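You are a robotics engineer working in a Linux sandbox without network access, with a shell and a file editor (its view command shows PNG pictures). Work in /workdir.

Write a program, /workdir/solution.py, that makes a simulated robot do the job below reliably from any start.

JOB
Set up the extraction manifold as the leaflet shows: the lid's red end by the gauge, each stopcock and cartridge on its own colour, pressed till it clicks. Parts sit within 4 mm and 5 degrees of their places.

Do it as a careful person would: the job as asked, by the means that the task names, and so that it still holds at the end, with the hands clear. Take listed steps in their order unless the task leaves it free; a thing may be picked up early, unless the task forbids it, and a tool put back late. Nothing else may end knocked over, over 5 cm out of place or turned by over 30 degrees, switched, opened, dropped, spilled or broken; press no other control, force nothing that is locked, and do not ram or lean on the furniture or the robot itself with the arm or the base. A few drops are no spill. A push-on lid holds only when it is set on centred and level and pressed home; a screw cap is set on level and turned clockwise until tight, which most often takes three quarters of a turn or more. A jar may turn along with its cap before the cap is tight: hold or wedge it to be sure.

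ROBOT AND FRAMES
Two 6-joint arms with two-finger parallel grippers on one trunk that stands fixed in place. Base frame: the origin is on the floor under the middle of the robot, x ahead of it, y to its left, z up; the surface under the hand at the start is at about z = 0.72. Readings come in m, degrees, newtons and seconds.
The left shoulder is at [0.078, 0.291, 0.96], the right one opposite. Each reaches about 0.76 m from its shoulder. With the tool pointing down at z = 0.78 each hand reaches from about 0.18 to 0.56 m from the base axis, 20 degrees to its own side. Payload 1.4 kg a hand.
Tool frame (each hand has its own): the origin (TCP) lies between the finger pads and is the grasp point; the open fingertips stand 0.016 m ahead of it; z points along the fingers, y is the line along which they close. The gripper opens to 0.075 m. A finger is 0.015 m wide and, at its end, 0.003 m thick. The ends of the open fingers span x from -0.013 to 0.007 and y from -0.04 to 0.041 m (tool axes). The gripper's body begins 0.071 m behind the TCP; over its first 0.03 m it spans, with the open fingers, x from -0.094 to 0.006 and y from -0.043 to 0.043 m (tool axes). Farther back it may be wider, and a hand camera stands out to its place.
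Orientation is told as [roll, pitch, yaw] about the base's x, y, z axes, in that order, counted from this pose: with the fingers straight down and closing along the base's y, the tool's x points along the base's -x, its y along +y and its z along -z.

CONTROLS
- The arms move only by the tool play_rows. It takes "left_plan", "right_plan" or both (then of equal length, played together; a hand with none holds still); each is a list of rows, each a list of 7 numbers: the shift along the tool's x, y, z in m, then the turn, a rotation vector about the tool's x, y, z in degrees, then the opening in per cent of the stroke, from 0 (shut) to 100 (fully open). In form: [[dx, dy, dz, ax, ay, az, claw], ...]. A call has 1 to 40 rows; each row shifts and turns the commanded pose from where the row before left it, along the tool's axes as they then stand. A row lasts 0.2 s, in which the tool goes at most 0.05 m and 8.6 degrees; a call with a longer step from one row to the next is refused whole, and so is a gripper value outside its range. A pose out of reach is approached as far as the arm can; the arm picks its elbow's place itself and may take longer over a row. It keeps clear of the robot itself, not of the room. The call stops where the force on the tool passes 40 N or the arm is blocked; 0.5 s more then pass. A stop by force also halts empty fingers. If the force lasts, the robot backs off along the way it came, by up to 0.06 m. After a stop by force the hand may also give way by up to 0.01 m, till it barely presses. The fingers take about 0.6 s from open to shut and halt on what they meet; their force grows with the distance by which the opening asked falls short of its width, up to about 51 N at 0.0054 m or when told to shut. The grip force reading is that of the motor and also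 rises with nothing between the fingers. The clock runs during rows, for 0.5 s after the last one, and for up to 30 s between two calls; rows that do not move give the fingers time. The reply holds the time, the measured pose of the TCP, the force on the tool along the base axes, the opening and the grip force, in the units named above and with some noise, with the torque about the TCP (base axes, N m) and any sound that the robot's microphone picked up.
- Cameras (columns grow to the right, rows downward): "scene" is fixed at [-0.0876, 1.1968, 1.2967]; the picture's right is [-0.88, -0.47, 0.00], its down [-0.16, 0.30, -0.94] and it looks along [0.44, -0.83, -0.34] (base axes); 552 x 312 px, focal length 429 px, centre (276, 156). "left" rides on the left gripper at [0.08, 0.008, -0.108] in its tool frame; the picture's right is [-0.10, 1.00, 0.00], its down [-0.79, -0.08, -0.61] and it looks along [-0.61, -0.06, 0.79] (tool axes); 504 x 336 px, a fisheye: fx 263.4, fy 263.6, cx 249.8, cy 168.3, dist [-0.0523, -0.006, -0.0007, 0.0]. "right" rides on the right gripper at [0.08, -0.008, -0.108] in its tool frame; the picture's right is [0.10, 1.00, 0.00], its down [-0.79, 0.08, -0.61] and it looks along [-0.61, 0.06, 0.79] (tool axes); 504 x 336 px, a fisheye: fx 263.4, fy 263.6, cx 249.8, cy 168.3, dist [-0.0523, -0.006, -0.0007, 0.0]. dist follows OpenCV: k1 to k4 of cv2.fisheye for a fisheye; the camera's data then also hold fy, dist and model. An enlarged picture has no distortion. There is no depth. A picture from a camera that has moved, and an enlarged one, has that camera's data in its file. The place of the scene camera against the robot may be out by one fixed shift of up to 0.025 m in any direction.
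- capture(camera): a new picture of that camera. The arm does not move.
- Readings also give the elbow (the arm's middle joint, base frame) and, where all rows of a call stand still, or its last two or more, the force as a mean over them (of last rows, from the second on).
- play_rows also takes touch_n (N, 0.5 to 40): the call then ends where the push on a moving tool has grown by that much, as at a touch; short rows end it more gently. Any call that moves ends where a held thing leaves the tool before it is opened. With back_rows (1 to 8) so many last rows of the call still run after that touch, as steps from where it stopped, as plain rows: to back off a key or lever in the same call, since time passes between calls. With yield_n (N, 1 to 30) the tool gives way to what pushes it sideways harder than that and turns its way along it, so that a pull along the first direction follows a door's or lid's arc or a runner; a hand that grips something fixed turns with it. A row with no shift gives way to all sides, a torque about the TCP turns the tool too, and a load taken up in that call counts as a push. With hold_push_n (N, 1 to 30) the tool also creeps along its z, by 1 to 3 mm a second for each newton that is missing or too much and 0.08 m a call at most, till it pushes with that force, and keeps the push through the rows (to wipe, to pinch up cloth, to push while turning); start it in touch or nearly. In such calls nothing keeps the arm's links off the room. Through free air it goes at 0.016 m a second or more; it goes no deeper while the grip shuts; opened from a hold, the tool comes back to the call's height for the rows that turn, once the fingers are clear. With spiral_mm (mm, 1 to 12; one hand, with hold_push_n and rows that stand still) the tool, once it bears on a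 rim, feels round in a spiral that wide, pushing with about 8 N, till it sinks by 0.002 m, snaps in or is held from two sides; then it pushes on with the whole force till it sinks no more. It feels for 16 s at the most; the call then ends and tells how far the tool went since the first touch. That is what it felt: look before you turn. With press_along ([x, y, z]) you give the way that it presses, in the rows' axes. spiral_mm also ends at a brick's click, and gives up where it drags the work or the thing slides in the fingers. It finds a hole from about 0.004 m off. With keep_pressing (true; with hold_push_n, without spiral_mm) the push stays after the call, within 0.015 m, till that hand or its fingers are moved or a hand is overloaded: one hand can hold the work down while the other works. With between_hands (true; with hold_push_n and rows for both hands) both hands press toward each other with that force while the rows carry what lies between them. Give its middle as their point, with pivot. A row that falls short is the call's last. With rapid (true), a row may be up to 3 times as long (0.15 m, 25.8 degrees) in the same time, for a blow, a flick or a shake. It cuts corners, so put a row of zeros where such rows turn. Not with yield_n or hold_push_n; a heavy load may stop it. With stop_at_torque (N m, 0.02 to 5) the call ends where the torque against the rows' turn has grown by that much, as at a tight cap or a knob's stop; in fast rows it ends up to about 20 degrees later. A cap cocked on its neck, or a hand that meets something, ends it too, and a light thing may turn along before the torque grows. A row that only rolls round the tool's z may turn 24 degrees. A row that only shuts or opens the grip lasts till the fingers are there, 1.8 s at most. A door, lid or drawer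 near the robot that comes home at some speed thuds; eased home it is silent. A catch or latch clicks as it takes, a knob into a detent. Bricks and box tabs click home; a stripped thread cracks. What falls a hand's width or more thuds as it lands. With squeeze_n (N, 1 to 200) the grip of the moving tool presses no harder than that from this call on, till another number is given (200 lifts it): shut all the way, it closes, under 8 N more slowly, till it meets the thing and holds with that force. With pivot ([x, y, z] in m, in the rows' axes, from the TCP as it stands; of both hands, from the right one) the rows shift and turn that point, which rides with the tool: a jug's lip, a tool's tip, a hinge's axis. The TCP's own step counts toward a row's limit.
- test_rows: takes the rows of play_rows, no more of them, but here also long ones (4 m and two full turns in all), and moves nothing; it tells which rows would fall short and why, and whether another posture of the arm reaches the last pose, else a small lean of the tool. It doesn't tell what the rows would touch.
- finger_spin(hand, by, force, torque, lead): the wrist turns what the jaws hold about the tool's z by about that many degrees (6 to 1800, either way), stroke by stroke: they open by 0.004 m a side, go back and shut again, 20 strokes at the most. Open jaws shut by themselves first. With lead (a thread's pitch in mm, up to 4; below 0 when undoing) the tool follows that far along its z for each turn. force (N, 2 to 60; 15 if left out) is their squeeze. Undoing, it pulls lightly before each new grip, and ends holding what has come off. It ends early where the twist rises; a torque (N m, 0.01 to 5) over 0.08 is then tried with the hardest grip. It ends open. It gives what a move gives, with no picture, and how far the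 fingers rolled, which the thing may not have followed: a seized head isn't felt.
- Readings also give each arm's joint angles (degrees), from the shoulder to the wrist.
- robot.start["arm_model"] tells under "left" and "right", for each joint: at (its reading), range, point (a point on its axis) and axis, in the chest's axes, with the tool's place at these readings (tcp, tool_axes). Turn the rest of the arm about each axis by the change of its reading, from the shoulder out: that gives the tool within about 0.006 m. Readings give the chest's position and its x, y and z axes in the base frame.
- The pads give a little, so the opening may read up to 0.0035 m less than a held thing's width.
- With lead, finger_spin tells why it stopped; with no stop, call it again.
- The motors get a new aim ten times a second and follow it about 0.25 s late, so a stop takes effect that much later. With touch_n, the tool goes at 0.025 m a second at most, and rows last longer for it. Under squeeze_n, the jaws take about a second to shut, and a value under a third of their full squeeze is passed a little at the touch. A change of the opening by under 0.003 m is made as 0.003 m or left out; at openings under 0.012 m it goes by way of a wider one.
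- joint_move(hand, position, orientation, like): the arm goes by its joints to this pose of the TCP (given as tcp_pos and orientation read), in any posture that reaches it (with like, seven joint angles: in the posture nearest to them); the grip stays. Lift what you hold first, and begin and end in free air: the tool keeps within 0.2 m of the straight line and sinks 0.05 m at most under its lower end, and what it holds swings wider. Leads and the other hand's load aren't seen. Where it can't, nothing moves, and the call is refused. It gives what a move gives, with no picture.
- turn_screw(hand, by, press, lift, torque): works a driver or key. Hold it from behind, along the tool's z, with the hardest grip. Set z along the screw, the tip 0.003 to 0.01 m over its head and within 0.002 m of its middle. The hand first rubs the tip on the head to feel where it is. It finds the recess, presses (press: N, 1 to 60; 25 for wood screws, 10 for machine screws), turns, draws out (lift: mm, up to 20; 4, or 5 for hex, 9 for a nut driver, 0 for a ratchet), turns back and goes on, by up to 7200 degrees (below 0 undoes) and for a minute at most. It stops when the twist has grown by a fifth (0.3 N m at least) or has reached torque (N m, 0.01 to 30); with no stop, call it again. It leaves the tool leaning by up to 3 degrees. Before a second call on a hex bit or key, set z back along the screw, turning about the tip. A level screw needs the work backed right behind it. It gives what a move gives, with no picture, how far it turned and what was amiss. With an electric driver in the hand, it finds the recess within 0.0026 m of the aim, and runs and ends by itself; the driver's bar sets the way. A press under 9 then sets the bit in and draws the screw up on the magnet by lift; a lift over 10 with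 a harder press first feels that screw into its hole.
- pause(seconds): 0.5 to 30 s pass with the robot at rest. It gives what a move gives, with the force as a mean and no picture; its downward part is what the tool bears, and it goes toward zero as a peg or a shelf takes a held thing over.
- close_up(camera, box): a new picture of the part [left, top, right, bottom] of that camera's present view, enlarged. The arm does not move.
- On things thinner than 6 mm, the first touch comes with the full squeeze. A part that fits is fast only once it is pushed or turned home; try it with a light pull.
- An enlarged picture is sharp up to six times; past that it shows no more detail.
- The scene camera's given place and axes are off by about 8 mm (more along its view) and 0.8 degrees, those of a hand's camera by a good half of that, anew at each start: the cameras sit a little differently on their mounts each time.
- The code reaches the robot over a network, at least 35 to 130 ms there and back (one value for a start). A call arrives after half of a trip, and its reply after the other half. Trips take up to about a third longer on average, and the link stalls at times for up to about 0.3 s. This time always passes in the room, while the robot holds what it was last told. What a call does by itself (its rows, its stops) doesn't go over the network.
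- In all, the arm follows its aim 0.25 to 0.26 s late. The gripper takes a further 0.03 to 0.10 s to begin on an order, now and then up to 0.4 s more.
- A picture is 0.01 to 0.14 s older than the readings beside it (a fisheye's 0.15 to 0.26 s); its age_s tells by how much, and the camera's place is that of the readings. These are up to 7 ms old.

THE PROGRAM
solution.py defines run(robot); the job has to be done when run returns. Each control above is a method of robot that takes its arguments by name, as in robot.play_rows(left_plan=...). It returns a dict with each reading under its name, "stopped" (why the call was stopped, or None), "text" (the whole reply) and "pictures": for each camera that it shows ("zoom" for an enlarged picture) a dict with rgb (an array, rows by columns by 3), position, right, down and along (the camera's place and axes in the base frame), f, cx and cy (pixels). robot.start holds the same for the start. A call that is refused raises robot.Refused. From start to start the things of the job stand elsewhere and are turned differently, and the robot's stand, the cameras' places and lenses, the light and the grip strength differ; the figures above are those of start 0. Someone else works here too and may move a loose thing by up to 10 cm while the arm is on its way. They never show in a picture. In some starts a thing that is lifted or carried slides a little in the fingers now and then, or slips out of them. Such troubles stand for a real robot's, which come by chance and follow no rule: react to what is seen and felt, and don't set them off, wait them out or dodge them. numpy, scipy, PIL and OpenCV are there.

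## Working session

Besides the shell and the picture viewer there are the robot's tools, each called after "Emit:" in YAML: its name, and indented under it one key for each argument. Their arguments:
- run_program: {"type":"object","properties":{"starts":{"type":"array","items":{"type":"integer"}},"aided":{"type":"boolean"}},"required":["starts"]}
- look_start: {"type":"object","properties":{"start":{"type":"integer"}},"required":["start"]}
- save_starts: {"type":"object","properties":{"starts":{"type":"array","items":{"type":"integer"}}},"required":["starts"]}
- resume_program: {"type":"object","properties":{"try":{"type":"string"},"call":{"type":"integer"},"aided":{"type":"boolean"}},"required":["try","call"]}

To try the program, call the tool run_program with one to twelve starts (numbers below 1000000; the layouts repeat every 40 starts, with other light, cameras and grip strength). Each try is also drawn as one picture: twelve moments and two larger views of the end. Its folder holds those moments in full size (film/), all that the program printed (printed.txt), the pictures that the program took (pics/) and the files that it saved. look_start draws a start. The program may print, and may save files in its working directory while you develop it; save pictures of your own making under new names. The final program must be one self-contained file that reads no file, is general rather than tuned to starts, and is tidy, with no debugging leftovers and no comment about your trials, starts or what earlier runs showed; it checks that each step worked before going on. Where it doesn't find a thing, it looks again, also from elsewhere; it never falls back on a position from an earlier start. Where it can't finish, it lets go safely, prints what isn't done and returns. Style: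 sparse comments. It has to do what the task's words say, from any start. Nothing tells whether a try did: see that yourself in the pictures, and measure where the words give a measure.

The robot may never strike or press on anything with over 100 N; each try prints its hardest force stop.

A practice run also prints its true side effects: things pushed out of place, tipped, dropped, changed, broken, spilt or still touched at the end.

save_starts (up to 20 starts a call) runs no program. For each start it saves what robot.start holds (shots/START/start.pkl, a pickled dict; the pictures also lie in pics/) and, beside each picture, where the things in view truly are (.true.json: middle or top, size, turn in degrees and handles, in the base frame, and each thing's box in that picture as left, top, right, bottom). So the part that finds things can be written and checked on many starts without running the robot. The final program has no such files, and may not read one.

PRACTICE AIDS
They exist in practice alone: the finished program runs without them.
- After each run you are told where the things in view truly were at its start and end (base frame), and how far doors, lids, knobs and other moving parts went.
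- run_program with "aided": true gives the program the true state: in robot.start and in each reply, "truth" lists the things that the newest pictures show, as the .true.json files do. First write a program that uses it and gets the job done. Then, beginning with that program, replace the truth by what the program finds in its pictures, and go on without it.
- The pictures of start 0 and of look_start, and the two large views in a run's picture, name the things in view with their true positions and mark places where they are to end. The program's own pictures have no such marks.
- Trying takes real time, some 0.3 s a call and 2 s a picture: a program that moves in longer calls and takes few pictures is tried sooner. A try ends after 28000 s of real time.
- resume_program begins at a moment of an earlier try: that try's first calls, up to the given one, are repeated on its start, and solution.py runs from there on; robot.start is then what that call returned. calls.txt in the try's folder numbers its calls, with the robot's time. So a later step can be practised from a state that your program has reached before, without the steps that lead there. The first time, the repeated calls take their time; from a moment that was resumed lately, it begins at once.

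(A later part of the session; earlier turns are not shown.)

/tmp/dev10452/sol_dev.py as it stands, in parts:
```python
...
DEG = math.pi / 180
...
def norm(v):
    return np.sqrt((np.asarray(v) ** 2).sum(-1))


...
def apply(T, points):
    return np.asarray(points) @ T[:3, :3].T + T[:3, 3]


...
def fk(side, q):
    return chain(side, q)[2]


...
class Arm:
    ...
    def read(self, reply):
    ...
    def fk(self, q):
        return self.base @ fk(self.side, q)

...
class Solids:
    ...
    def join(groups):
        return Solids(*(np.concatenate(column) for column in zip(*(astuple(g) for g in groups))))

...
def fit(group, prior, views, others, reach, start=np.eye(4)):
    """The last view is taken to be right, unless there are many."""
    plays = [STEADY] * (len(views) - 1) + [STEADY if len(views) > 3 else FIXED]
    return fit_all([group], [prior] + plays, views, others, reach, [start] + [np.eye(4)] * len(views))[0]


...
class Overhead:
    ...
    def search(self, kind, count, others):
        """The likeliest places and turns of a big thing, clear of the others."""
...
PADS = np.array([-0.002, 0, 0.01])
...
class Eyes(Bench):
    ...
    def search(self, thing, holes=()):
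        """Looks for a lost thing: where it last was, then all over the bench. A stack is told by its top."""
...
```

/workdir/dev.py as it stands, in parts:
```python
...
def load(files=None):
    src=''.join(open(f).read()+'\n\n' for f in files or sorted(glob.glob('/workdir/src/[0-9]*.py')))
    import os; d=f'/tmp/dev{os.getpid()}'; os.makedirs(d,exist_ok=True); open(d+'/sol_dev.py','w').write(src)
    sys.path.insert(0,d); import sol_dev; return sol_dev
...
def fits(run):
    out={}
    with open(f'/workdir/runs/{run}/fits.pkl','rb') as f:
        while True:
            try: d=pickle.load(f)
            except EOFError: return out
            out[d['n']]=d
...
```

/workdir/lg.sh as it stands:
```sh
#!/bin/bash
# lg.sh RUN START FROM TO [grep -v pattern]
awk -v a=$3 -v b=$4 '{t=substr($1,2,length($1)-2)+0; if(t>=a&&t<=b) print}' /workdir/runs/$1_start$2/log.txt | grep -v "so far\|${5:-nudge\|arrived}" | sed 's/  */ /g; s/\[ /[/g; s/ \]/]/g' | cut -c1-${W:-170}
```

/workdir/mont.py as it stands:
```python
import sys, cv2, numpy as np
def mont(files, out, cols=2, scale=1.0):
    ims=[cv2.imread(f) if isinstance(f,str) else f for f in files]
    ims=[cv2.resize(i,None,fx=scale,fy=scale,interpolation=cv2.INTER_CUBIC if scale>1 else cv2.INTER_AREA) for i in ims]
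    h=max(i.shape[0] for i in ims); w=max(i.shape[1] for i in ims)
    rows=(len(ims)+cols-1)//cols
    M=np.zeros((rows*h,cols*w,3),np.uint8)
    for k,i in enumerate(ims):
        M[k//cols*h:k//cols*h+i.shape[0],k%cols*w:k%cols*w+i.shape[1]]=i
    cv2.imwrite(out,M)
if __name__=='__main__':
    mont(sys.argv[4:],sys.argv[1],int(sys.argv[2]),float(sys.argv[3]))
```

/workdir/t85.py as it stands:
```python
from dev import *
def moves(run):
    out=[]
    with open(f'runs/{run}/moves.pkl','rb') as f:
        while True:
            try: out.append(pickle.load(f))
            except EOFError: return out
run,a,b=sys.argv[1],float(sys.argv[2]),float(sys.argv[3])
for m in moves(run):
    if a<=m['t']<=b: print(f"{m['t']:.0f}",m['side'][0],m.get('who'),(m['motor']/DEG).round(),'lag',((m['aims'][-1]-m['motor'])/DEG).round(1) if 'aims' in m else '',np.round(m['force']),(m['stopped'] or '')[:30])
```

```bash
cd /workdir && ls runs/022_start45/film | head -20; ls runs/022_start45/pics | wc -l; python3 mont.py v/a.png 2 1.4 runs/022_start45/f049_lid0.jpg runs/022_start45/f051_lid0.jpg runs/022_start45/f053_lid0.jpg runs/022_start12/f051_lid0.jpg; grep -h "LID" runs/021_start*/log.txt runs/020_start*/log.txt | grep "tilt [23] " | sed 's/  */ /g' | cut -c1-130
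```

```text
00_0s.png
01_54s.png
02_102s.png
03_146s.png
04_208s.png
05_330s.png
06_452s.png
07_693s.png
08_815s.png
09_953s.png
10_1184s.png
11_1367s.png
468
[207] LID before [-4.05 3.02 6.49] [-1.78 1.29 -0.32] TRUE [ 6. 11. 71.] z0.85 yaw 0.0 tilt 2 tank [0.473, 0.193, 0.779] -180.0
[342] LID before [14.72 1.35 7.06] [ 1.54 -1.97 0.82] TRUE [17.81 11.31 71. ] z0.85 yaw -1.0 tilt 2 tank [0.493, 0.111, 0.779] -91
[417] LID before [-3.8 0.25 5.94] [-0.39 1.81 -0.79] TRUE [ 5.15 12.39 71. ] z0.85 yaw 0.0 tilt 2 tank [0.466, 0.282, 0.779] 176.0
[264] LID before [-1.2 -3.17 7.82] [-2.13 1.47 0.45] TRUE [ 7.35 9.59 73. ] z0.852 yaw 2.0 tilt 3 tank [0.453, 0.259, 0.779] 13.0
[423] LID before [3.78 0.81 6.53] [ 2.06 -1.61 0.52] TRUE [12.14 12.59 73. ] z0.852 yaw 2.0 tilt 3 tank [0.453, 0.259, 0.779] 13.0
[408] LID before [5.84 0.65 6.4 ] [-1.41 -2.39 -0.2 ] TRUE [15.77 11.15 71. ] z0.85 yaw -1.0 tilt 2 tank [0.56, 0.138, 0.779] 76.0
[309] LID before [6.91 0.83 6.2 ] [-0.6 -2.04 -0.18] TRUE [16.15 10.45 71. ] z0.85 yaw 0.0 tilt 2 tank [0.429, 0.156, 0.779] 175.0
[306] LID before [-7.63 -1.9 6.93] [-0.33 2.54 -0.07] TRUE [ 4.19 10.93 71. ] z0.85 yaw 0.0 tilt 2 tank [0.562, 0.094, 0.779] 91.0
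[280] LID before [-7.92 -0.1 5.37] [-0.01 1.86 -0.06] TRUE [ 3.69 9.77 71. ] z0.85 yaw 0.0 tilt 2 tank [0.597, -0.048, 0.779] 94.0
[301] LID before [ 6.52 -3.19 1.7 ] [ 0.77 -3.73 -1.11] TRUE [18.19 10.68 71. ] z0.85 yaw 0.0 tilt 2 tank [0.518, 0.132, 0.779] 1.
[419] LID before [ 7.83 -2.31 2.18] [ 0.37 -3.67 -0.52] TRUE [17.19 10.7 71. ] z0.85 yaw 0.0 tilt 2 tank [0.518, 0.132, 0.779] 1.0
[242] LID before [-7.65 -1.18 7.43] [ 1.56 1.42 -0.35] TRUE [ 3.16 11.79 71. ] z0.85 yaw 0.0 tilt 2 tank [0.594, 0.034, 0.779] -11
[426] LID before [-10.78 0.04 8.4 ] [-0.43 2.8 1.07] TRUE [ 6.19 10.89 71. ] z0.85 yaw 0.0 tilt 2 tank [0.562, 0.094, 0.779] 91.0
```

View /workdir/v/a.png

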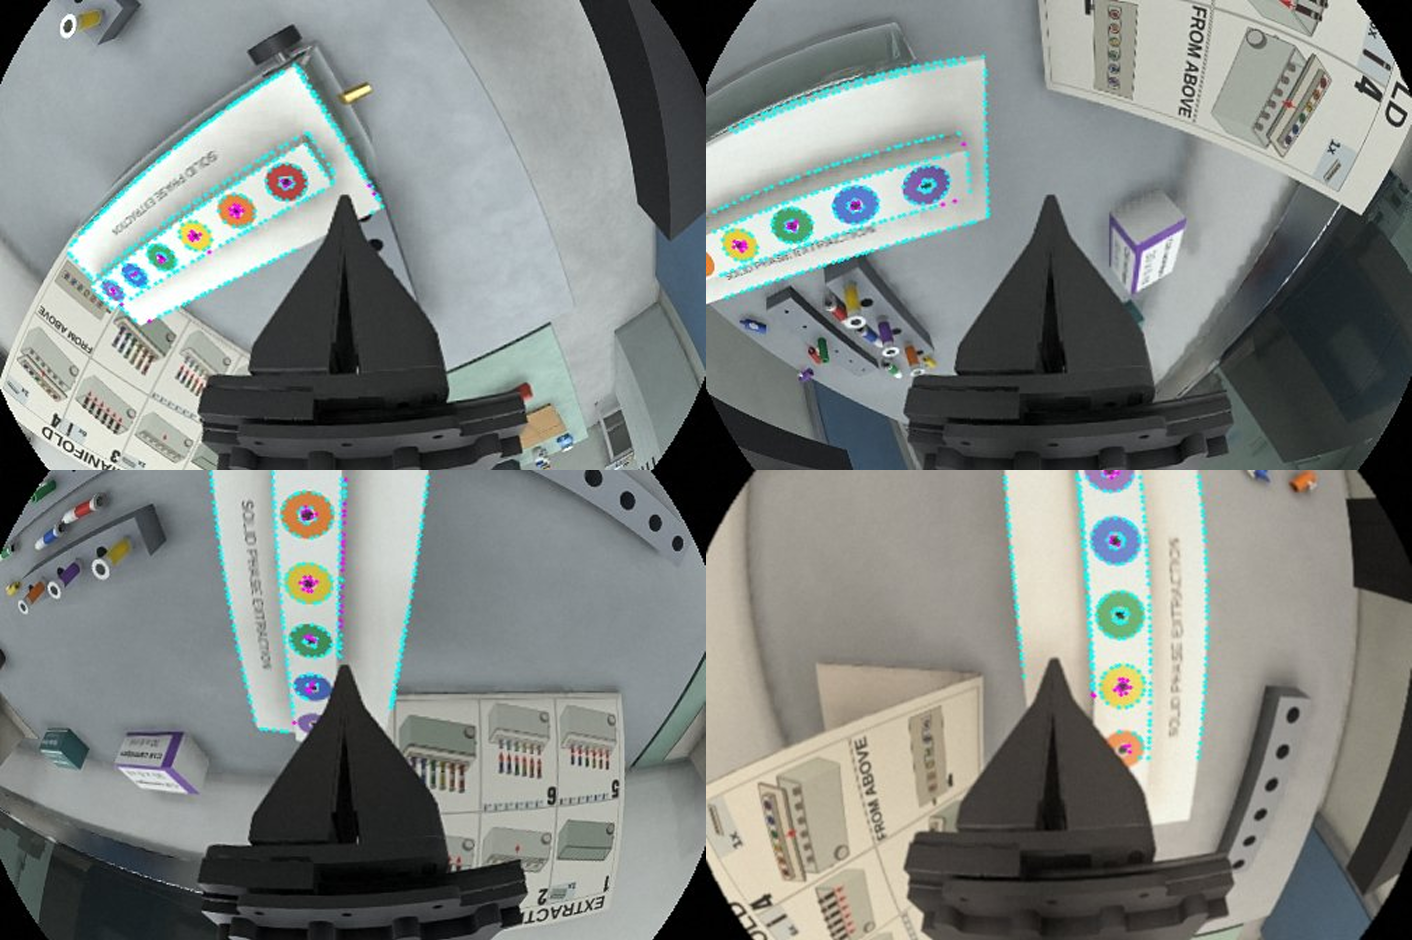

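```bash
cd /workdir && cat > t97.py <<'E'
from dev import *
import re
for d in sorted(glob.glob('runs/021_start*'))+['runs/022_start12','runs/022_start45']:
    F=fits(d[5:]); L=open(d+'/log.txt').read().splitlines(); o={}; n=None
    for l in L:
        m=re.search(r'fit(\d+) lid lid',l)
        if m: n=int(m.group(1))
        if ' LID ' in l:
            p=F[n]['found'][0]['pose']; pitch=-np.arcsin(p[2,0])/DEG
            m=re.search(r'TRUE \[ *(\S+) +(\S+) .* z(0\.\d+) .*tilt (\S+)',l)
            st='?' if not m else f"{round(float(m.group(3))*1000)-846}/{m.group(4)}"
            if st in('4/2',): st+='+' if float(m.group(1))>11 else '-'
            o.setdefault(st,[]).append(f"{F[n]['views'][0]['side'][0]}{pitch:+.1f}")
    print(d[5:],' | '.join(f"{k}: {' '.join(v)}" for k,v in sorted(o.items()) if k[:3] in('0/0','4/2','?')))
E
python3 t97.py
```

```text
021_start1 0/0: l-0.6 l-0.1 l-0.4 l-0.3 l-0.5 l-0.3 l-0.5 l-0.6 l-0.4 | 4/2-: l+1.3
021_start12 0/0: l+0.3 l+0.5 r+0.6 l+0.3 l+0.2 l+0.5 | 4/2+: r-1.4
021_start13 0/0: l-0.2 l-0.1 l-0.1 r-0.1 r-0.1
021_start14 0/0: l+0.0
021_start16 0/0: l+0.2 l+0.1 l-0.0 l-0.2 l-0.0 l+0.1 l+0.1 l+0.1 l-0.3 | 4/2-: l+1.7
021_start17 0/0: l-0.1 l+0.0 l-0.0 l-0.0
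021_start18 0/0: l-0.4 l-0.4 l-0.3 l+0.2 l-0.2 l-0.0 l-0.0 l-0.2 l-0.0
021_start19 0/0: l+0.2 l+0.2 l-0.1 l-0.1 | 4/2+: l-1.6
021_start2 0/0: l+0.4 l+0.2 l-0.3 l-0.3 l-0.1 l-0.4 l-0.1 l-0.3 l-0.3 l-0.3 l-0.2 l-0.2 | 4/2+: l-2.2
021_start6 0/0: l-0.3 r-0.2 l-0.5 l-0.3 l-0.3 | 4/2-: r+1.7
021_start8 0/0: r-0.1 r-0.2 r+0.1 r+0.0 r-0.2 l-0.1 l-0.1 r-0.1 | 4/2-: r+1.8
021_start9 0/0: r-0.2 r-0.0 r-0.0
022_start12 ?: r+0.7 r+0.8 l+0.2 l+0.5
022_start45 ?: l-2.6 l-2.5 l-1.9 l-1.7 l-2.5 l-2.3
```

```bash
cd /workdir && cat > t98.py <<'E'
from dev import *
import re
for r in sys.argv[1:]:
    F=fits(r); o=[]
    for n,f in F.items():
        for t in f['found']:
            if t['kind']=='lid' and f['label']=='sight': o.append(f"{f['t']:.0f}:{-np.arcsin(t['pose'][2,0])/DEG:+.1f}/{(t['pose'][2,3]-.829)*1000:.0f}")
    print(r,' '.join(o))
E
python3 t98.py 022_start12 022_start45 022_start13 022_start17 022_start49; ./lg.sh 022 12 451 608 | grep -Ev "travel|aimed|watch" | cut -c1-140 | head -70
```

```text
022_start12 390:+2.1/28 479:+0.3/5 481:+0.4/4 491:+0.5/2 497:+0.5/1 505:+0.7/-8 540:+0.3/3 542:+0.2/0 552:+0.2/-0 582:+0.1/4 592:-0.0/0 595:+0.1/-0 636:+0.4/3 642:+0.6/1 656:+0.5/-0 678:+0.5/2 762:+0.4/2 768:+0.4/1 782:+0.4/-0 810:+0.5/2 816:+0.5/0 862:+0.4/2 864:+0.4/-0 867:+0.3/1 910:+0.2/2 917:+0.1/0 928:-0.1/0 958:+0.2/2 964:+0.1/-0 1009:-1.3/8 1012:-1.3/0 1058:-1.0/5 1108:-1.1/7 1110:-1.4/1 1114:-1.4/0 1273:-1.7/6 1277:-1.7/0 1366:-1.6/7 1368:-1.6/0 1474:-1.4/8 1477:-1.4/0 1514:-1.3/8 1516:-1.1/0
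022_start45 362:-1.9/37 364:-2.7/30 525:-2.5/6 530:-2.7/1 599:-3.0/1 604:-2.8/0 618:-2.8/-1 645:-2.6/6 685:-2.8/0 691:-2.7/0 704:-2.6/-1 728:-2.5/6 739:-2.5/-0 782:-2.6/6 788:-2.7/-0 832:-3.1/0 838:-2.8/0 842:-2.9/-1 852:-3.1/0 878:-2.7/5 880:-2.5/1 890:-2.5/2 938:-2.8/1 941:-2.7/-1 953:-2.9/1 984:-2.7/6 990:-2.7/0 1039:-2.3/6 1041:-2.3/-1 1136:-2.1/4 1189:-2.6/5 1233:-2.6/1 1236:-2.2/0 1284:-2.4/5 1342:-2.6/5
022_start13 430:+1.2/24 432:+2.3/35 434:+2.4/35 553:-0.0/2 559:-0.1/0 573:-0.1/-0 619:-0.1/2 625:-0.3/-0 638:-0.2/-0 659:-0.0/1 662:-0.0/0 667:-0.1/0 715:-0.3/1 721:-0.0/0 729:-0.1/-0 735:-0.3/0 746:-0.1/-1 752:-0.1/0 763:-0.1/-0 769:-0.1/0 820:-0.2/-0 826:-0.1/0 840:+0.2/-0 866:+0.2/2 868:+0.2/0 925:+0.1/-0 931:+0.1/0 941:+0.2/-0 966:+0.0/1 970:+0.0/-0 1026:+0.2/-0 1036:+0.1/0 1039:+0.1/0 1089:+0.3/0 1095:+0.4/1 1104:+0.4/-0 1131:-0.1/-0 1216:-0.2/2 1228:-0.0/0 1301:+0.1/2 1305:+0.2/-0 1350:+0.3/-0 1352:+0.5/0 1431:+0.4/1 1433:+0.4/-0 1469:+0.1/-0 1474:-0.1/0 1574:-0.1/3 1578:+0.1/-0
022_start17 501:+1.3/35 503:+1.2/29 505:+1.4/35 630:-0.1/-1 644:-0.6/2 672:-0.3/2 675:-0.3/-0 723:-0.0/-1 726:-0.1/2 735:-0.2/-2 741:-0.3/0 755:-0.1/0 774:-0.1/2 780:-0.2/0 828:-0.2/-1 833:-0.3/0 843:-0.8/1 870:-0.6/2 876:-0.6/-0 885:-0.5/-0 889:-0.5/0 987:-0.2/1 993:-0.2/0 1006:-0.1/0 1027:-0.2/2 1029:-0.2/-0 1114:-0.3/2 1120:-0.1/0 1169:-0.7/-2 1175:-1.0/-0 1185:-2.0/-3 1214:-0.2/1 1218:-0.1/1 1292:-0.1/2 1296:-0.1/-0 1347:+0.1/1 1393:+0.3/-0 1398:+0.4/-0 1442:+0.3/-0 1486:-0.5/1 1488:-0.5/1 1565:-0.3/-1 1574:-0.4/0 1579:-0.4/-0
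022_start49 521:+1.6/30 605:-0.0/-1 610:+0.0/1 622:+0.0/-1 646:-0.2/2 652:-0.3/-0 730:+0.1/0 732:-0.1/1 746:+0.2/-0 809:-0.4/-1 812:-0.2/1 823:-0.1/-1 854:-0.4/-0 856:-0.6/0 900:-0.1/-1 906:+0.1/0 920:+0.1/-1 938:-0.2/0 941:-0.3/0 979:-0.1/-0 982:+0.0/0 991:-0.3/-1 1038:-0.0/0 1040:+0.1/-0 1177:-0.0/-1 1182:-0.2/1 1193:-0.2/-0 1198:-0.3/0 1234:-0.2/1 1240:+0.0/-1 1286:+0.1/-1 1288:+0.1/0 1371:+0.1/2 1373:+0.2/-1 1418:+0.1/0 1454:+0.3/-0 1534:-0.1/0 1536:+0.1/-0 1572:+0.2/-0
[451] fit51 lid lid q0.85 [-1.85 0.12 -5.25] [0.36 5.13 0.23]
[451] LID after False [-3.79 -3.28 2.16] [1.6 -0.18 0.35] 
[451] CHECKPOINT lid call 339 cpu 33 wall 651
[451] == red stopcock 0 5
[451] leg right 7.93 tilt 90 [12.17 -3.26 36.5] w0.013 to lid [0.5 0.2 0.85]
[456] fit52 spot red stopcock q0.77 [1. -0.21 3.76] [0.07 0.93 0.35]
[458] fit53 spot red stopcock q0.74 0.78/217 0.72/218 [0.85 0.8 -0.74] [0.35 0.09 -0.]
[463] SAYS stopped in row 1 (right hand): the force on the tool passed its limit at 40 N (the readings are from after the stop); the command
[463] anchored right True [-0.29 0.08 -0.3 -0.4 0.02 -0.14]
[463] anchored left True [-0.13 0.09 0.28 -0.52 -0.12 -0.08]
[463] shut 0.0117 [0.02 0. 1.31] -0.4495
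[466] fit54 hold red stopcock q0.63 [1.88 -3.55 0.92] [4.94 -11.34 0.06]
[466] seat 0.2642 lid -45 0
[479] fit55 sight red stopcock q0.71 0.76/124 0.69/88 [1. 1. 0.96] [0.21 -0.03 -25.56]
[479] fit55 sight lid q0.60 0.62/594 0.58/269 [0.86 -4.01 5.32] [0.35 0.02 0.32]
[481] fit56 sight red stopcock q0.59 0.62/150 0.58/69 [4.37 4.18 4.63] [0.54 0.58 0.27]
[481] fit56 sight lid q0.62 0.61/524 0.64/190 [5.97 2.9 4.35] [0.07 0.32 -0.06]
[488] dipped [0.72 0.14 -0.66]
[489] PECK stopcock lid 0 [4.4 2.36 -3.64]
[491] fit57 sight red stopcock q0.66 0.66/148 0.94/12 [0.96 0.82 1.4] [-1.55 -0.41 0.51]
[491] fit57 sight lid q0.66 0.67/488 0.65/168 [0.49 1.56 1.71] [0.04 0.06 -0.1]
[497] fit58 sight red stopcock q0.58 0.57/146 1.02/11 [1.62 2.06 1.89] [0.16 0.38 -0.61]
[497] fit58 sight lid q0.64 0.63/508 0.66/182 [1.85 1.58 1.33] [0.03 0.13 -0.02]
[499] dipped [0.13 -0.58 -3.71]
[500] PECK stopcock lid 1 [-0.46 1.22 -11.05]
[501] lowered [-0.03 1.67 -0.19]
[505] fit59 sight red stopcock q0.68 0.69/116 0.70/82 [-8.84 -6.04 -6.38] [-1.09 1.78 -116.45]
[505] fit59 sight lid q0.58 0.61/596 0.54/245 [-9.92 -5.34 -8.1] [0.21 -0.19 -0.82]
[505] SEATED red stopcock [0.4 0.33 1.4] [0.11 -0.79 -115.65]
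[505] leg left 1.529 tilt -0 [2.97 -0.39 47.] w0.013 to lid [0.5 0.2 0.85]
[514] anchored left True [0.01 0.09 0.17 -0.54 -0.12 -0.12]
[516] fit60 spot red stopcock q0.60 [4.29 3.28 2.76] [-0.89 1.57 -80.07]
[516] leg left 0.4992 tilt 15 [-2.62 -6.31 41.11] w0.013 to lid [0.5 0.2 0.85]
[522] fit61 spot red stopcock q0.66 [3.92 1.03 4.32] [-1.96 1.57 -163.21]
[524] fit62 spot red stopcock q0.71 0.75/192 0.68/188 [0.9 -0.44 -0.] [-0.06 -0.23 -0.02]
[531] shut 0.0121 [1.16 -0. -0.68] 0.04526
[532] fit63 hold red stopcock q0.73 [-0.47 -0.05 -0.3] [0.23 0.31 5.89]
[532] seat 7.609 lid -142.5 0
[540] fit64 sight red stopcock q0.51 0.68/62 0.43/100 [0.16 -0.04 -0.13] [0. 0.1 -7.42]
[540] fit64 sight lid q0.61 0.66/441 0.59/564 [4.8 1.77 2.96] [-0.43 0.08 0.44]
[542] fit65 sight red stopcock q0.52 0.68/61 0.45/101 [-0.05 0.01 0.08] [-0.06 -0.06 0.5]
[542] fit65 sight lid q0.63 0.69/437 0.60/537 [0.48 -0.3 0.25] [-0.1 -0.1 -0.01]
[546] dipped [-0.48 0.41 -6.14]
[547] PECK stopcock lid 0 [-0.59 0.57 -9.89]
[548] lowered [-0.22 0.73 -0.2]
[552] fit66 sight red stopcock q0.71 0.65/110 0.76/192 [-0.32 -0.03 1.26] [0.16 0.31 0.54]
[552] fit66 sight lid q0.65 0.69/527 0.62/576 [-0.97 0.18 -0.34] [0.06 0.15 -0.26]
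[552] SEATED red stopcock [-0.18 -0.03 1.51] [0.09 -0.15 0.8]
[552] leg left 0.9317 tilt 15 [6.31 -2.62 46.11] w0.013 to lid [0.5 0.2 0.85]
[561] fit67 spot red stopcock q0.59 [3.74 0.95 4.14] [0.39 0.35 -0.11]
[562] fit68 spot red stopcock q0.68 0.69/222 0.69/217 [0.65 -0.67 0.35] [-0.16 -0.14 0.29]
[571] shut 0.0113 [0.75 -0. -0.99] 0.148
[572] fit69 hold red stopcock q0.64 [-0.04 -0.36 -0.51] [-0.56 1.3 -0.37]
[572] seat 0.497 lid 0 0
[582] fit70 sight red stopcock q0.65 0.73/126 0.61/152 [-0.08 0.06 0.05] [0.14 0.06 -0.02]
[582] fit70 sight lid q0.64 0.66/386 0.63/353 [2.9 0.59 3.56] [-0.15 -0.24 0.01]
[589] dipped [-1.08 0.18 -1.13]
[591] PECK stopcock lid 0 [-1.22 -0.18 -2.55]
[592] fit71 sight red stopcock q0.65 0.74/124 0.60/157 [-0.13 0.15 -0.01] [0.19 0.58 0.11]
[592] fit71 sight lid q0.63 0.66/372 0.61/355 [0.59 -0.08 0.08] [-0.1 -0.09 0.24]
[595] fit72 sight red stopcock q0.66 0.74/124 0.61/157 [-0.03 -0.06 0.08] [0.08 0.04 -0.09]
[595] fit72 sight lid q0.63 0.67/382 0.61/345 [-0.41 0.23 -0.1] [0.07 0.05 -0.22]
[598] dipped [-0.69 0.38 -6.57]
[600] PECK stopcock lid 1 [-0.53 0.25 -9.92]
[601] press 8 28.29 [-0.46 0.46 -1.61] None
[602] press 14 28.29 [-0.71 0.33 -2.03] None
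[604] SAYS heard: snap
[604] press 18 28.19 [-0.83 0.3 -3.44] None
[608] CHECKPOINT red stopcock call 459 cpu 47 wall 861
[608] == orange stopcock 0 5
```

```bash
cd /workdir && ./lg.sh 022 12 950 1025 arrived| grep -Ev "nudge" | cut -c1-150 | head -50; python3 t85.py 022_start12 964 983 | cut -c1-200
```

```text
[950] fit112 hold blue stopcock q0.64 [0.03 -0.03 -1.17] [-1.44 0.79 2.26]
[950] seat 0.1878 lid 0 0
[950] travel left 13 [32.43 40.02 67.13 52.21 109.31 41.64]
[953] watch right 0.1981
[953] travel right 19 [7.97 56.11 63.4 52.27 24.18 54.46]
[958] fit113 sight blue stopcock q0.59 0.68/120 0.54/175 [-0.18 0.01 0.12] [0.19 -0.17 -0.18]
[958] fit113 sight lid q0.67 0.62/526 0.74/508 [-1.64 -1.97 1.86] [0.26 -1.12 -0.49]
[964] aimed 5 [-1.91 1.78] [-0.2 -0.52 0.45]
[964] fit114 sight blue stopcock q0.58 0.72/111 0.51/176 [0.94 0.2 -0.62] [-0.09 -0.3 0.71]
[964] fit114 sight lid q0.67 0.61/531 0.73/509 [1.18 -0.39 -0.18] [-0.12 -0.29 0.16]
[970] aimed 5 [0.33 -0.17] [-0.5 -0.76 -0.11]
[972] dipped [-0.88 0.22 -6.2]
[973] PECK stopcock lid 0 [-1.29 0.59 -9.75]
[974] press 8 16.43 [-1.12 0.7 -0.55] None
[976] press 14 16.56 [-1.83 0.94 -2.41] None
[977] SAYS heard: snap
[977] press 18 16.64 [-3.84 0.97 -4.29] None
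[982] CHECKPOINT blue stopcock call 722 cpu 78 wall 1415
[982] == purple stopcock 0 5
[982] leg right 1.352 tilt 30 [9.46 -2.53 44.53] w0.013 to lid [0.5 0.02 0.85]
[982] travel left 11 [25. -22. 112. 75. 90. 0.]
[986] travel right 22 [-6.79 5.7 136.99 35.87 60.51 -87.27]
[991] fit115 spot purple stopcock q0.79 [0.32 -0.44 2.72] [0.35 0.26 -3.68]
[993] fit116 spot purple stopcock q0.80 0.81/212 0.82/212 [0.11 -0.07 0.01] [-0.05 -0.03 -0.07]
[993] aimed 0 [-0.03 0.51] [0.24 0.6 0.17]
[996] aimed 2 [-1.05 0.53] [0.14 0.7 0.18]
[999] shut 0.0113 [-1.18 0. -0.2] -0.04459
[1001] fit117 hold purple stopcock q0.53 [-0.11 0.65 -1.36] [1.8 -0.72 -1.41]
[1001] seat 1.583 lid 0 0
[1001] travel right 14 [32.72 54.23 40.92 63.8 70. -43.2]
[1005] anchored right True [-0.07 0.02 -0.17 -0.45 -0.01 0.05]
[1006] watch left 0.3629
[1006] travel left 9 [31.7 -8.4 113.04 37.27 90.18 47.11]
[1009] fit118 sight purple stopcock q0.60 0.71/106 0.53/148 [-0.01 -0.72 1.18] [-1.55 0.03 7.52]
[1009] fit118 sight lid q0.63 0.64/472 0.62/402 [-2.02 -10.76 8.37] [-1.42 0.5 0.84]
[1009] seat 0.474 lid 0 0
[1009] travel right 3 [32.28 49.95 46.81 60.36 72.11 -36.94]
[1012] watch left 0.6088
[1012] fit119 sight purple stopcock q0.70 0.74/114 0.68/147 [-0.16 -0.65 0.42] [0.12 0.26 0.06]
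[1012] fit119 sight lid q0.69 0.77/347 0.65/474 [-0.1 -0.38 0.42] [0.06 0.1 0.18]
[1014] aimed 1 [-0.26 0.06] [0.05 0.12 0.78]
[1015] dipped [-0.23 -0.02 -3.41]
[1016] PECK stopcock lid 0 [-0.18 -1.3 -9.12]
[1018] press 8 15.3 [-0.36 -1.29 -0.74] None
[1019] press 14 15.62 [-0.61 -2.1 -3.12] None
[1021] SAYS heard: snap
[1021] press 18 15.68 [-2.6 -2.6 -4.43] None
[1025] CHECKPOINT purple stopcock call 753 cpu 81 wall 1488
[1025] == red cartridge 0 5
[1025] leg left 2.116 tilt -60 [6.99 5.36 60.23] w0.015 to red stopcock [0.5 0.19 0.88]
964 l nudge [ 34.  40.  66.  51. 110.  47.] lag [ 0.2  0.7  1.  -1.  -0.4 -0.8] [-0.  1.  1.] 
966 l nudge [ 34.  40.  66.  52. 110.  47.] lag [ 0.2  0.7  1.   0.7 -0.3 -0.5] [-0.  1.  2.] 
967 l nudge [ 34.  40.  66.  52. 110.  47.] lag [0.2 0.7 0.9 0.  0.7 0.9] [-3.  3. -1.] 
968 l nudge [ 34.  40.  66.  52. 110.  48.] lag [ 0.2  0.6  0.9 -1.9  0.6  0.6] [-3.  2. -1.] 
969 l nudge [ 34.  40.  66.  51. 110.  48.] lag [ 0.2  0.6  1.  -1.4  0.6  0.6] [0. 1. 0.] 
970 l nudge [ 34.  40.  66.  52. 110.  47.] lag [ 0.2  0.7  0.9  0.6  0.6 -0.6] [-1.  1.  0.] 
972 l follow [ 34.  42.  66.  52. 110.  47.] lag [ 0.   1.1  0.2  0.3  0.3 -0.3] [-5.  4.  0.] 
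973 l press [ 34.  42.  67.  51. 111.  47.] lag [-0.1  2.8  2.5 -0.4 -1.1 -0.5] [ 2. -3. 12.] 
974 l press [ 34.  40.  70.  48. 110.  47.] lag [-0.3  0.9  2.7  1.1 -2.4 -0.4] [ 5. -4.  9.] 
976 l press [ 34.  41.  70.  48. 110.  47.] lag [-0.3  2.8  4.   3.  -3.5 -0.4] [ 1. -1. 12.] 
977 l press [ 34.  40.  71.  48. 109.  47.] lag [-0.3  4.5  4.   4.8 -4.  -0.4] [ 1. -1. 13.] 
979 l press [ 33.  40.  69.  49. 109.  48.] lag [-0.2 -1.3  0.2 -2.   1.1 -0. ] [-8.  5. -7.] 
980 l grip [ 34.  40.  68.  48. 110.  48.] lag [-0.2 -1.3  0.6 -1.6  0.7 -0. ] [-3.  1. -1.] 
982 l follow [ 33.  40.  63.  53. 110.  48.] lag [-0.1 -1.8  0.6 -0.1  0.3  0. ] [-3.  1. -4.] 
```

```bash
cd /workdir && cat t85.py; cat > t99.py <<'E'
# tool motion in the easing step before a clicked part is let go
from dev import *
def moves(d):
    out=[]
    with open(d+'/moves.pkl','rb') as f:
        while True:
            try: out.append(pickle.load(f))
            except EOFError: return out
if __name__=='__main__':
  for d in sorted(glob.glob(f'runs/{sys.argv[1]}_start*')):
    M=moves(d); snaps=[float(l.split(']')[0][1:]) for l in open(d+'/log.txt') if 'heard: snap' in l]; o=[]
    for t in snaps:
        i=min(range(len(M)),key=lambda k:abs(M[k]['t']-t)); m=M[i]; side=m['side']
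        j=i
        while M[j-1].get('who')=='press': j-=1
        P=lambda m:apply(fk(side,m['motor']),PADS)
        e=1000*(P(M[i+1])-P(M[j])); g=1000*(P(M[i+2])-P(M[i+1]))
        o.append(f"{t:.0f}:{e[2]:+.0f}/{norm(e[:2]):.0f}({g[2]:+.0f}/{norm(g[:2]):.0f})")
    print(d[5:],' '.join(o))
E
python3 t99.py 022
```

```text
from dev import *
def moves(run):
    out=[]
    with open(f'runs/{run}/moves.pkl','rb') as f:
        while True:
            try: out.append(pickle.load(f))
            except EOFError: return out
run,a,b=sys.argv[1],float(sys.argv[2]),float(sys.argv[3])
for m in moves(run):
    if a<=m['t']<=b: print(f"{m['t']:.0f}",m['side'][0],m.get('who'),(m['motor']/DEG).round(),'lag',((m['aims'][-1]-m['motor'])/DEG).round(1) if 'aims' in m else '',np.round(m['force']),(m['stopped'] or '')[:30])
022_start12 604:+2/2(+3/1) 691:+4/2(+2/1) 828:+2/2(+0/1) 878:+2/2(+2/1) 977:+11/4(+4/4) 1021:+1/4(+6/4) 1067:-1/1(+2/1) 1120:-3/1(+7/2) 1283:-2/3(+1/1) 1381:+4/1(+6/3) 1489:-2/5(+1/1) 1522:-1/1(-0/2)
022_start13 679:+2/1(-0/1) 784:+0/4(+2/1) 886:+2/5(+1/1) 991:+1/2(+1/1) 1051:+2/1(-0/1) 1145:+0/3(+0/0) 1235:-1/2(+2/1) 1314:-2/2(-0/2) 1360:-2/1(-3/1) 1442:-1/1(+2/0) 1482:+0/2(-1/1) 1590:-0/3(+7/3)
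022_start14 624:+2/1(+0/1) 744:+2/1(+5/3) 990:+2/1(+1/2) 1083:+2/3(+0/0) 1182:+0/2(+0/0) 1278:+0/2(+0/1)
022_start15 566:+2/2(+4/3) 697:+1/2(-1/1) 785:+2/2(+0/0) 831:+1/2(+1/1) 924:+1/1(-1/2) 1019:-1/1(+0/1) 1101:+4/0(+2/2) 1150:-0/1(-1/0) 1205:-0/3(+4/2) 1257:-1/1(-0/1) 1301:-1/2(-1/1)
022_start16 610:+1/3(+1/3) 707:+0/3(+2/2) 858:+0/1(+4/4) 981:+0/2(+2/2) 1064:-0/2(+0/0) 1177:+1/1(+3/2) 1225:-1/1(+0/0) 1312:-3/2(+0/1) 1400:-4/1(+0/2) 1484:-3/1(+0/2) 1534:-2/1(+3/3) 1585:-1/2(+3/1)
022_start17 685:+2/4(-0/1) 795:+1/4(-1/1) 902:+2/3(-1/1) 1040:+2/3(+1/1) 1133:+2/5(+2/4) 1229:+3/0(+2/1) 1308:-3/0(+0/0) 1357:-1/2(-0/1) 1408:-0/4(+5/2) 1451:-1/1(+0/0) 1497:-1/5(-3/1) 1587:-2/1(+0/1)
022_start18 584:+1/2(-1/1) 685:+0/1(+0/1) 790:-0/2(+0/1) 897:+1/2(+2/2) 955:+1/2(-2/1) 1106:+1/2(+0/1) 1185:-2/2(-0/1) 1235:-1/2(+4/1) 1276:-2/2(-0/1) 1357:-1/2(+6/1) 1416:-3/2(-0/1) 1465:-3/3(-4/2)
022_start19 559:+2/4(-1/1) 650:+3/3(-0/0) 738:+2/1(+9/7) 861:+1/4(+2/1) 947:+1/3(+0/0) 1043:+1/3(+1/1) 1104:-0/3(-1/1) 1178:-1/2(+2/0) 1234:-2/3(+1/1) 1333:-1/2(+1/0) 1441:-0/2(+7/0) 1543:-1/2(+2/0)
022_start45 543:+1/2(+1/1) 654:+1/1(+0/1) 749:+2/1(+2/2) 798:+1/1(-1/1) 903:+2/2(+1/1) 1002:+1/0(+5/1) 1049:-1/2(+0/0) 1143:-2/3(+1/0) 1198:-0/1(-1/1) 1247:-5/1(-2/0) 1293:-2/1(+0/1) 1351:-2/5(-0/0)
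022_start46 577:+1/0(+2/1) 679:+2/1(-2/1) 794:+2/2(-0/0) 892:+2/2(+0/0) 982:+3/1(+0/0) 1098:+2/1(+2/3) 1153:-1/3(+1/1) 1232:+0/2(+6/2) 1452:-1/1(+5/2) 1504:-2/1(-1/1) 1562:-5/4(-1/0) 1616:-4/1(+0/0)
022_start48 687:+3/1(+0/1) 838:-0/3(-0/1) 1218:+3/5(-1/1) 1330:+3/3(+1/2) 1969:-1/0(+1/3)
022_start49 664:+0/4(-5/1) 869:+2/2(-1/1) 951:+1/5(+1/1) 1051:+2/2(+6/4) 1208:+3/3(+2/4) 1253:+2/4(+1/3) 1299:+1/1(-2/1) 1380:-1/4(-0/1) 1426:-1/2(-1/1) 1464:-2/1(+0/0) 1544:-1/1(+2/1) 1582:-1/2(+1/2)
```

```bash
cd /workdir && W=230 ./lg.sh 022 14 1283 1600 | grep -Ev "travel|aimed|watch|fit[0-9]+ (spot|hold|sight lid)|anchored" | head -70
```

```text
[1283] CHECKPOINT purple stopcock call 899 cpu 93 wall 1970
[1283] == red cartridge 0 5
[1283] leg right 16.13 tilt -30 [4.59 1.9 47.53] w0.015 to cartridge rack [0.57 -0.37 0.73]
[1301] shut 0.0148 [0.41 0. -1.36] 0.1757
[1303] seat 1.208 cartridge rack 120 0
[1318] fit151 sight red cartridge q0.81 0.76/212 0.94/130 [0.1 -0.25 -0.27] [-0.39 -0.12 0.07]
[1318] fit151 sight cartridge rack q0.72 0.74/131 0.73/97 [0.78 -2.77 -0.72] [-0. -0.05 0.48]
[1322] dipped [-0.88 0.38 -4.31]
[1323] PECK cartridge cartridge rack 0 [-1.45 0.31 -14.47]
[1326] lowered [-4.76 -1.59 -2.4]
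[1331] fit152 sight red cartridge q0.89 0.79/195 1.00/247 [-3.28 -1.18 0.15] [-0.54 -1.21 0.04]
[1331] fit152 sight cartridge rack q0.70 0.69/203 0.75/128 [-2.07 0.47 1.18] [-0.17 0. -1.21]
[1331] SEATED red cartridge [-0.19 2.18 -1.32] [1.09 0.63 1.25]
[1331] leg right 8.313 tilt -42 [6.46 2.68 54.51] w0.015 to None [0.39 0.04 0.73]
[1345] shut 0.016 [0.8 0. -1.02] -0.152
[1347] seat 0.2785 None -27.78 0
[1361] lowered [-0.16 0.23 1.18]
[1366] leg left 4.753 tilt 70 [6.28 8.18 29.88] w0.015 to red stopcock [0.59 0.01 0.88]
[1373] leg left 4.664 tilt 70 [6.28 8.18 38.88] w0.015 to red stopcock [0.59 0.01 0.88]
[1384] shut 0.014 [0.13 0. -3.16] -0.5228
[1386] seat 4.086 red stopcock 67.5 0
[1397] fit160 sight red cartridge q0.47 0.72/56 0.36/106 [-0.04 -0.01 0.12] [0.09 -0.19 0.01]
[1397] seat 4.043 red stopcock 67.5 0
[1400] fit161 sight red cartridge q0.53 0.84/59 0.37/101 [0.57 0.31 0.05] [-0.19 0.02 -0.01]
[1403] dipped [-0.55 0.49 0.73]
[1405] PECK cartridge stopcock 0 [-0.06 -0.92 -10.98]
[1406] press 8 10.38 [-0.33 -1.16 -2.73] None
[1407] press 14 10.38 [-1.93 -1.04 -5.09] None
[1409] SAYS stopped in row 4 (left hand): the arm was blocked; the commanded pose is now the measured one
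[1409] press 18 10.29 [0.29 -1.48 -0.87] stopped in row 4 (left hand): the arm was blocked; the commanded pose is now the measured one
[1414] SAYS stopped in row 7 (left hand): the arm was blocked; the commanded pose is now the measured one
[1414] press 23 10.31 [0.54 -1.4 0.11] stopped in row 7 (left hand): the arm was blocked; the commanded pose is now the measured one
[1417] SAYS stopped in row 7 (left hand): the arm was blocked; the commanded pose is now the measured one
[1417] press 28 10.24 [0.21 -1.78 0.11] stopped in row 7 (left hand): the arm was blocked; the commanded pose is now the measured one
[1417] TROUBLE the red cartridge did not click [0.59 0.01 0.92]
[1420] seat 4.042 red stopcock 67.5 0
[1422] fit162 sight red cartridge q0.49 0.75/63 0.35/101 [-0.01 -0.1 -0.01] [0.14 -0.01 0.03]
[1428] dipped [0.18 1.01 1.49]
[1430] PECK cartridge stopcock 0 [0.24 0.84 -9.89]
[1431] press 8 10.46 [-0.67 -0.19 -2.13] None
[1433] press 14 10.57 [-2.27 0.12 -4.59] None
[1434] press 18 10.53 [-2.98 0.54 -5.7] None
[1436] SAYS stopped in row 4 (left hand): the arm was blocked; the commanded pose is now the measured one
[1436] press 23 10.51 [-0.3 0.21 0.67] stopped in row 4 (left hand): the arm was blocked; the commanded pose is now the measured one
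[1440] SAYS stopped in row 7 (left hand): the arm was blocked; the commanded pose is now the measured one
[1440] press 28 10.35 [-0.23 1.04 0.29] stopped in row 7 (left hand): the arm was blocked; the commanded pose is now the measured one
[1440] TROUBLE the red cartridge did not click [0.59 0.01 0.92]
[1443] seat 10.13 None 62.22 0
[1452] SAYS the left forearm leant on something, up to 8 N
[1452] lowered [7.55 -3.24 3.31]
[1453] SAYS the left forearm leant on something, up to 12 N
[1454] SAYS the left forearm leant on something, up to 6 N
[1456] SAYS the left forearm leant on something, up to 6 N
[1456] leg left 4.483 tilt 70 [6.28 8.18 29.88] w0.015 to red stopcock [0.59 0.01 0.88]
[1465] shut 0.014 [-0.41 -0. -2.2] 0.4801
[1467] seat 4.108 red stopcock 67.5 0
[1473] fit166 sight red cartridge q0.44 0.66/78 0.27/91 [0.31 0.03 0.02] [0.21 -0.24 0.02]
[1473] seat 3.89 red stopcock 67.5 0
[1475] fit167 sight red cartridge q0.50 0.70/77 0.34/79 [-0.25 -0.08 -0.01] [0.05 -0.12 -0.02]
[1478] dipped [-0.36 0.7 -2.8]
[1479] PECK cartridge stopcock 0 [-0.32 0.28 -10.78]
[1480] press 8 10.53 [-1.12 -0.88 -2.29] None
[1482] press 14 10.56 [-2.17 -1.3 -4.71] None
[1483] press 18 10.6 [-3.13 -0.93 -6.01] None
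[1485] SAYS stopped in row 4 (left hand): the arm was blocked; the commanded pose is now the measured one
[1485] press 23 10.52 [-0.94 -0.96 -0.75] stopped in row 4 (left hand): the arm was blocked; the commanded pose is now the measured one
[1489] SAYS stopped in row 7 (left hand): the arm was blocked; the commanded pose is now the measured one
[1489] press 28 10.49 [-0.81 -1.1 -0.84] stopped in row 7 (left hand): the arm was blocked; the commanded pose is now the measured one
[1489] TROUBLE the red cartridge did not click [0.59 0.01 0.92]
[1492] seat 3.861 red stopcock 67.5 0
```

```bash
cd /workdir && python3 t85.py 022_start14 1402 1437 | cut -c1-160; cat > t100.py <<'E'
from t99 import *
import re
for d in sorted(glob.glob(f'runs/022_start*')+glob.glob('runs/018_start*')):
    L=open(d+'/log.txt').read().splitlines(); o={'stopcock':[],'cartridge':[]}; kind=None; snap=False
    for l in L:
        if ' == ' in l: kind=l.split()[3]
        if 'heard: snap' in l: snap=True
        m=re.match(r'\[\d+\] press (\d+) (\S+)',l)
        if m and snap and kind in o: o[kind].append(f"{m.group(1)}{'s' if 'stopped' in l else ''}/{float(m.group(2)):.0f}"); snap=False
        if 'did not click' in l: o[kind].append(f"X/{float(last):.0f}")
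        if m: last=m.group(2)
    print(d[5:],' '.join(o['stopcock']),' | ',' '.join(o['cartridge']))
E
python3 t100.py
```

```text
1403 l follow [ 39.  56.  52.  28. 150.  40.] lag [-0.5  1.7  0.1 -0.3  0.5 -0.1] [-1.  0.  1.] 
1405 l press [ 40.  57.  54.  26. 150.  39.] lag [-0.8  2.5  2.1  2.9 -2.3 -0.2] [ 1. -5.  8.] 
1406 l press [ 39.  56.  55.  26. 149.  41.] lag [-0.7  1.   3.1  3.8 -5.2  0.6] [ 3. -6.  6.] 
1407 l press [ 39.  56.  56.  25. 149.  41.] lag [-0.6  3.9  3.7  7.8 -7.9  0.5] [ 1. -3. 11.] 
1409 l press [ 39.  56.  55.  26. 149.  41.] lag [-0.6  5.6  3.5 12.1 -8.4 -1.5] [ 1. -2.  2.] stopped in row 4 (left hand): 
1414 l press [ 39.  56.  55.  26. 149.  41.] lag [ -0.5  10.3   5.4  14.6 -11.   -1.2] [ 1. -2.  3.] stopped in row 7 (left hand): 
1417 l press [ 39.  55.  56.  24. 149.  40.] lag [ -0.6  13.1   6.7  17.5 -13.7  -1. ] [-4.  4.  3.] stopped in row 7 (left hand): 
1420 l follow [ 39.  54.  53.  29. 149.  40.] lag [-0.2 -1.8 -1.   0.7 -0.  -0.1] [-1.  2. -4.] 
1422 l None [ 40.  54.  53.  28. 150.  41.] lag  [ 5. -6.  1.] 
1424 l nudge [ 40.  54.  54.  27. 150.  41.] lag [ 0.5 -0.7  0.5 -1.1  1.3 -0.2] [ 6. -4.  1.] 
1425 l nudge [ 40.  54.  54.  27. 151.  41.] lag [ 0.4 -0.8  0.6 -1.3  0.9 -0.2] [-0.  2. -1.] 
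1426 l nudge [ 40.  54.  54.  26. 151.  40.] lag [ 0.4 -0.7  0.5 -0.8  0.8 -0.5] [ 5. -5.  1.] 
1427 l nudge [ 40.  54.  54.  26. 151.  40.] lag [ 0.4 -0.7  0.4  0.7  0.8 -0.4] [ 2. -1. -0.] 
1428 l follow [ 40.  56.  54.  26. 151.  40.] lag [ 0.1  1.5  0.3  0.2  0.4 -0.1] [-0.  1.  2.] 
1430 l press [ 40.  57.  55.  24. 152.  40.] lag [ 0.   2.5  2.3  2.2 -2.2 -0.6] [ 2. -3.  7.] 
1431 l press [ 40.  57.  53.  27. 150.  41.] lag [-0.5  4.3  1.1  5.6 -5.   0.8] [-6.  5.  7.] 
1433 l press [ 40.  58.  52.  28. 150.  42.] lag [-0.6  6.2  3.6  7.8 -6.5  0.6] [-4.  3. 13.] 
1434 l press [ 40.  57.  54.  27. 150.  42.] lag [-0.5  5.6  4.6  9.6 -8.7  0.4] [ 3. -4. 16.] 
1436 l press [ 40.  58.  52.  28. 151.  41.] lag [ -0.6   9.9   6.1  11.7 -11.8  -0.6] [ 2. -3.  4.] stopped in row 4 (left hand): 
018_start0 14/28 18/25 18/16 18/14 23s/12 23/33  |  14/16 14/10 14/16 14s/9 14/13 14/12
018_start1 14/17 23/20 18/19 18/25 14/28 14/31  |  14/14 14/15 14/16 14s/10 14/17 14/18
018_start10 18/17 23/21 18/29 18/42 18/47 18/17  |  14/16 14/16 14/11 14/18 14/18 14/19
018_start11 14/18 18/20 14/27 14/20 23/19 14/44  |  14/13 14/14 14/16 14/17 14/18 14/19
018_start2 18/21 18/29 18/29 18/39 14/43 18/16  |  14/16 14s/10 14/17 14/13 14/13 14/19
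018_start3 18/17 18/26 14/32 18/17 14/19 18/43  |  14/15 14/16 14/16 14/10 14/22 14/23
018_start4 18/18 18/18 23/18 14/19 18/30 18/34  |  14/15 14/10 14/16 14/10 14/18 14/13
018_start5   |  
018_start6 8/14 23/15 18/15 23/17 18/16 23/17  |  14/13 14/13 18s/10 18s/9 18/14
018_start7 28/42 28/37 23/32 18/29 18/24 23/47  |  14/19 14/18 14/21 18/17 14/17 18/15
018_start8   |  
018_start9 23/17 23/17 23/16 18/17 23/23 18/22  |  14/12 14/12 14/14 14/14 14/14 14/10
022_start12 18/28 18/23 18/26 23/18 18/17 18/16  |  14/15 14/10 14/14 18/16 14/12 14/13
022_start13 18s/9 23s/10 23s/10 23s/9 14/11 18/14  |  14/11 14/11 14s/10 14/12 14/12 14/11
022_start14 23s/11 18/11 X/14 18/12 18/12 14/14 18/14  |  X/10 X/10 X/10 X/10 X/10 X/12 X/11 X/11 X/11 X/10
022_start15 23/17 18/18 14/29 14/31 18/24 18/45  |  18/16 14/16 14/10 14/17 14/18
022_start16 18/17 23/17 18/17 18/19 18/44 18/19  |  14/15 14/16 14/17 14/17 14/18 14/19
022_start17 23/18 23/17 18/16 23/15 23/14 23s/11  |  14/16 14/11 14/11 14/10 14s/11 14s/10
022_start18 18/38 18/45 18/16 18/33 14/30 18/25  |  14/18 14/17 14/18 14/18 14/16 14/16
022_start19 18/17 8/18 23/19 8/17 18/17 18/16  |  14/14 14/14 14/14 14/16 14/14 14/15
022_start45 18/22 18/28 23/25 18/27 23/21 23/15  |  14/18 14/18 14/16 14s/9 18/15 14/13
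022_start46 18/15 18/15 18/16 18/17 23/16 23/17  |  14/11 14/13 14/14 14s/10 14s/9 14/14
022_start48 18/14 8/12 X/12 8/14 18/14  |  14/10
022_start49 18/16 18/16 18/16 23/18 23/23 18/24  |  14/12 14/13 14/14 14/16 14/16 14/10
```

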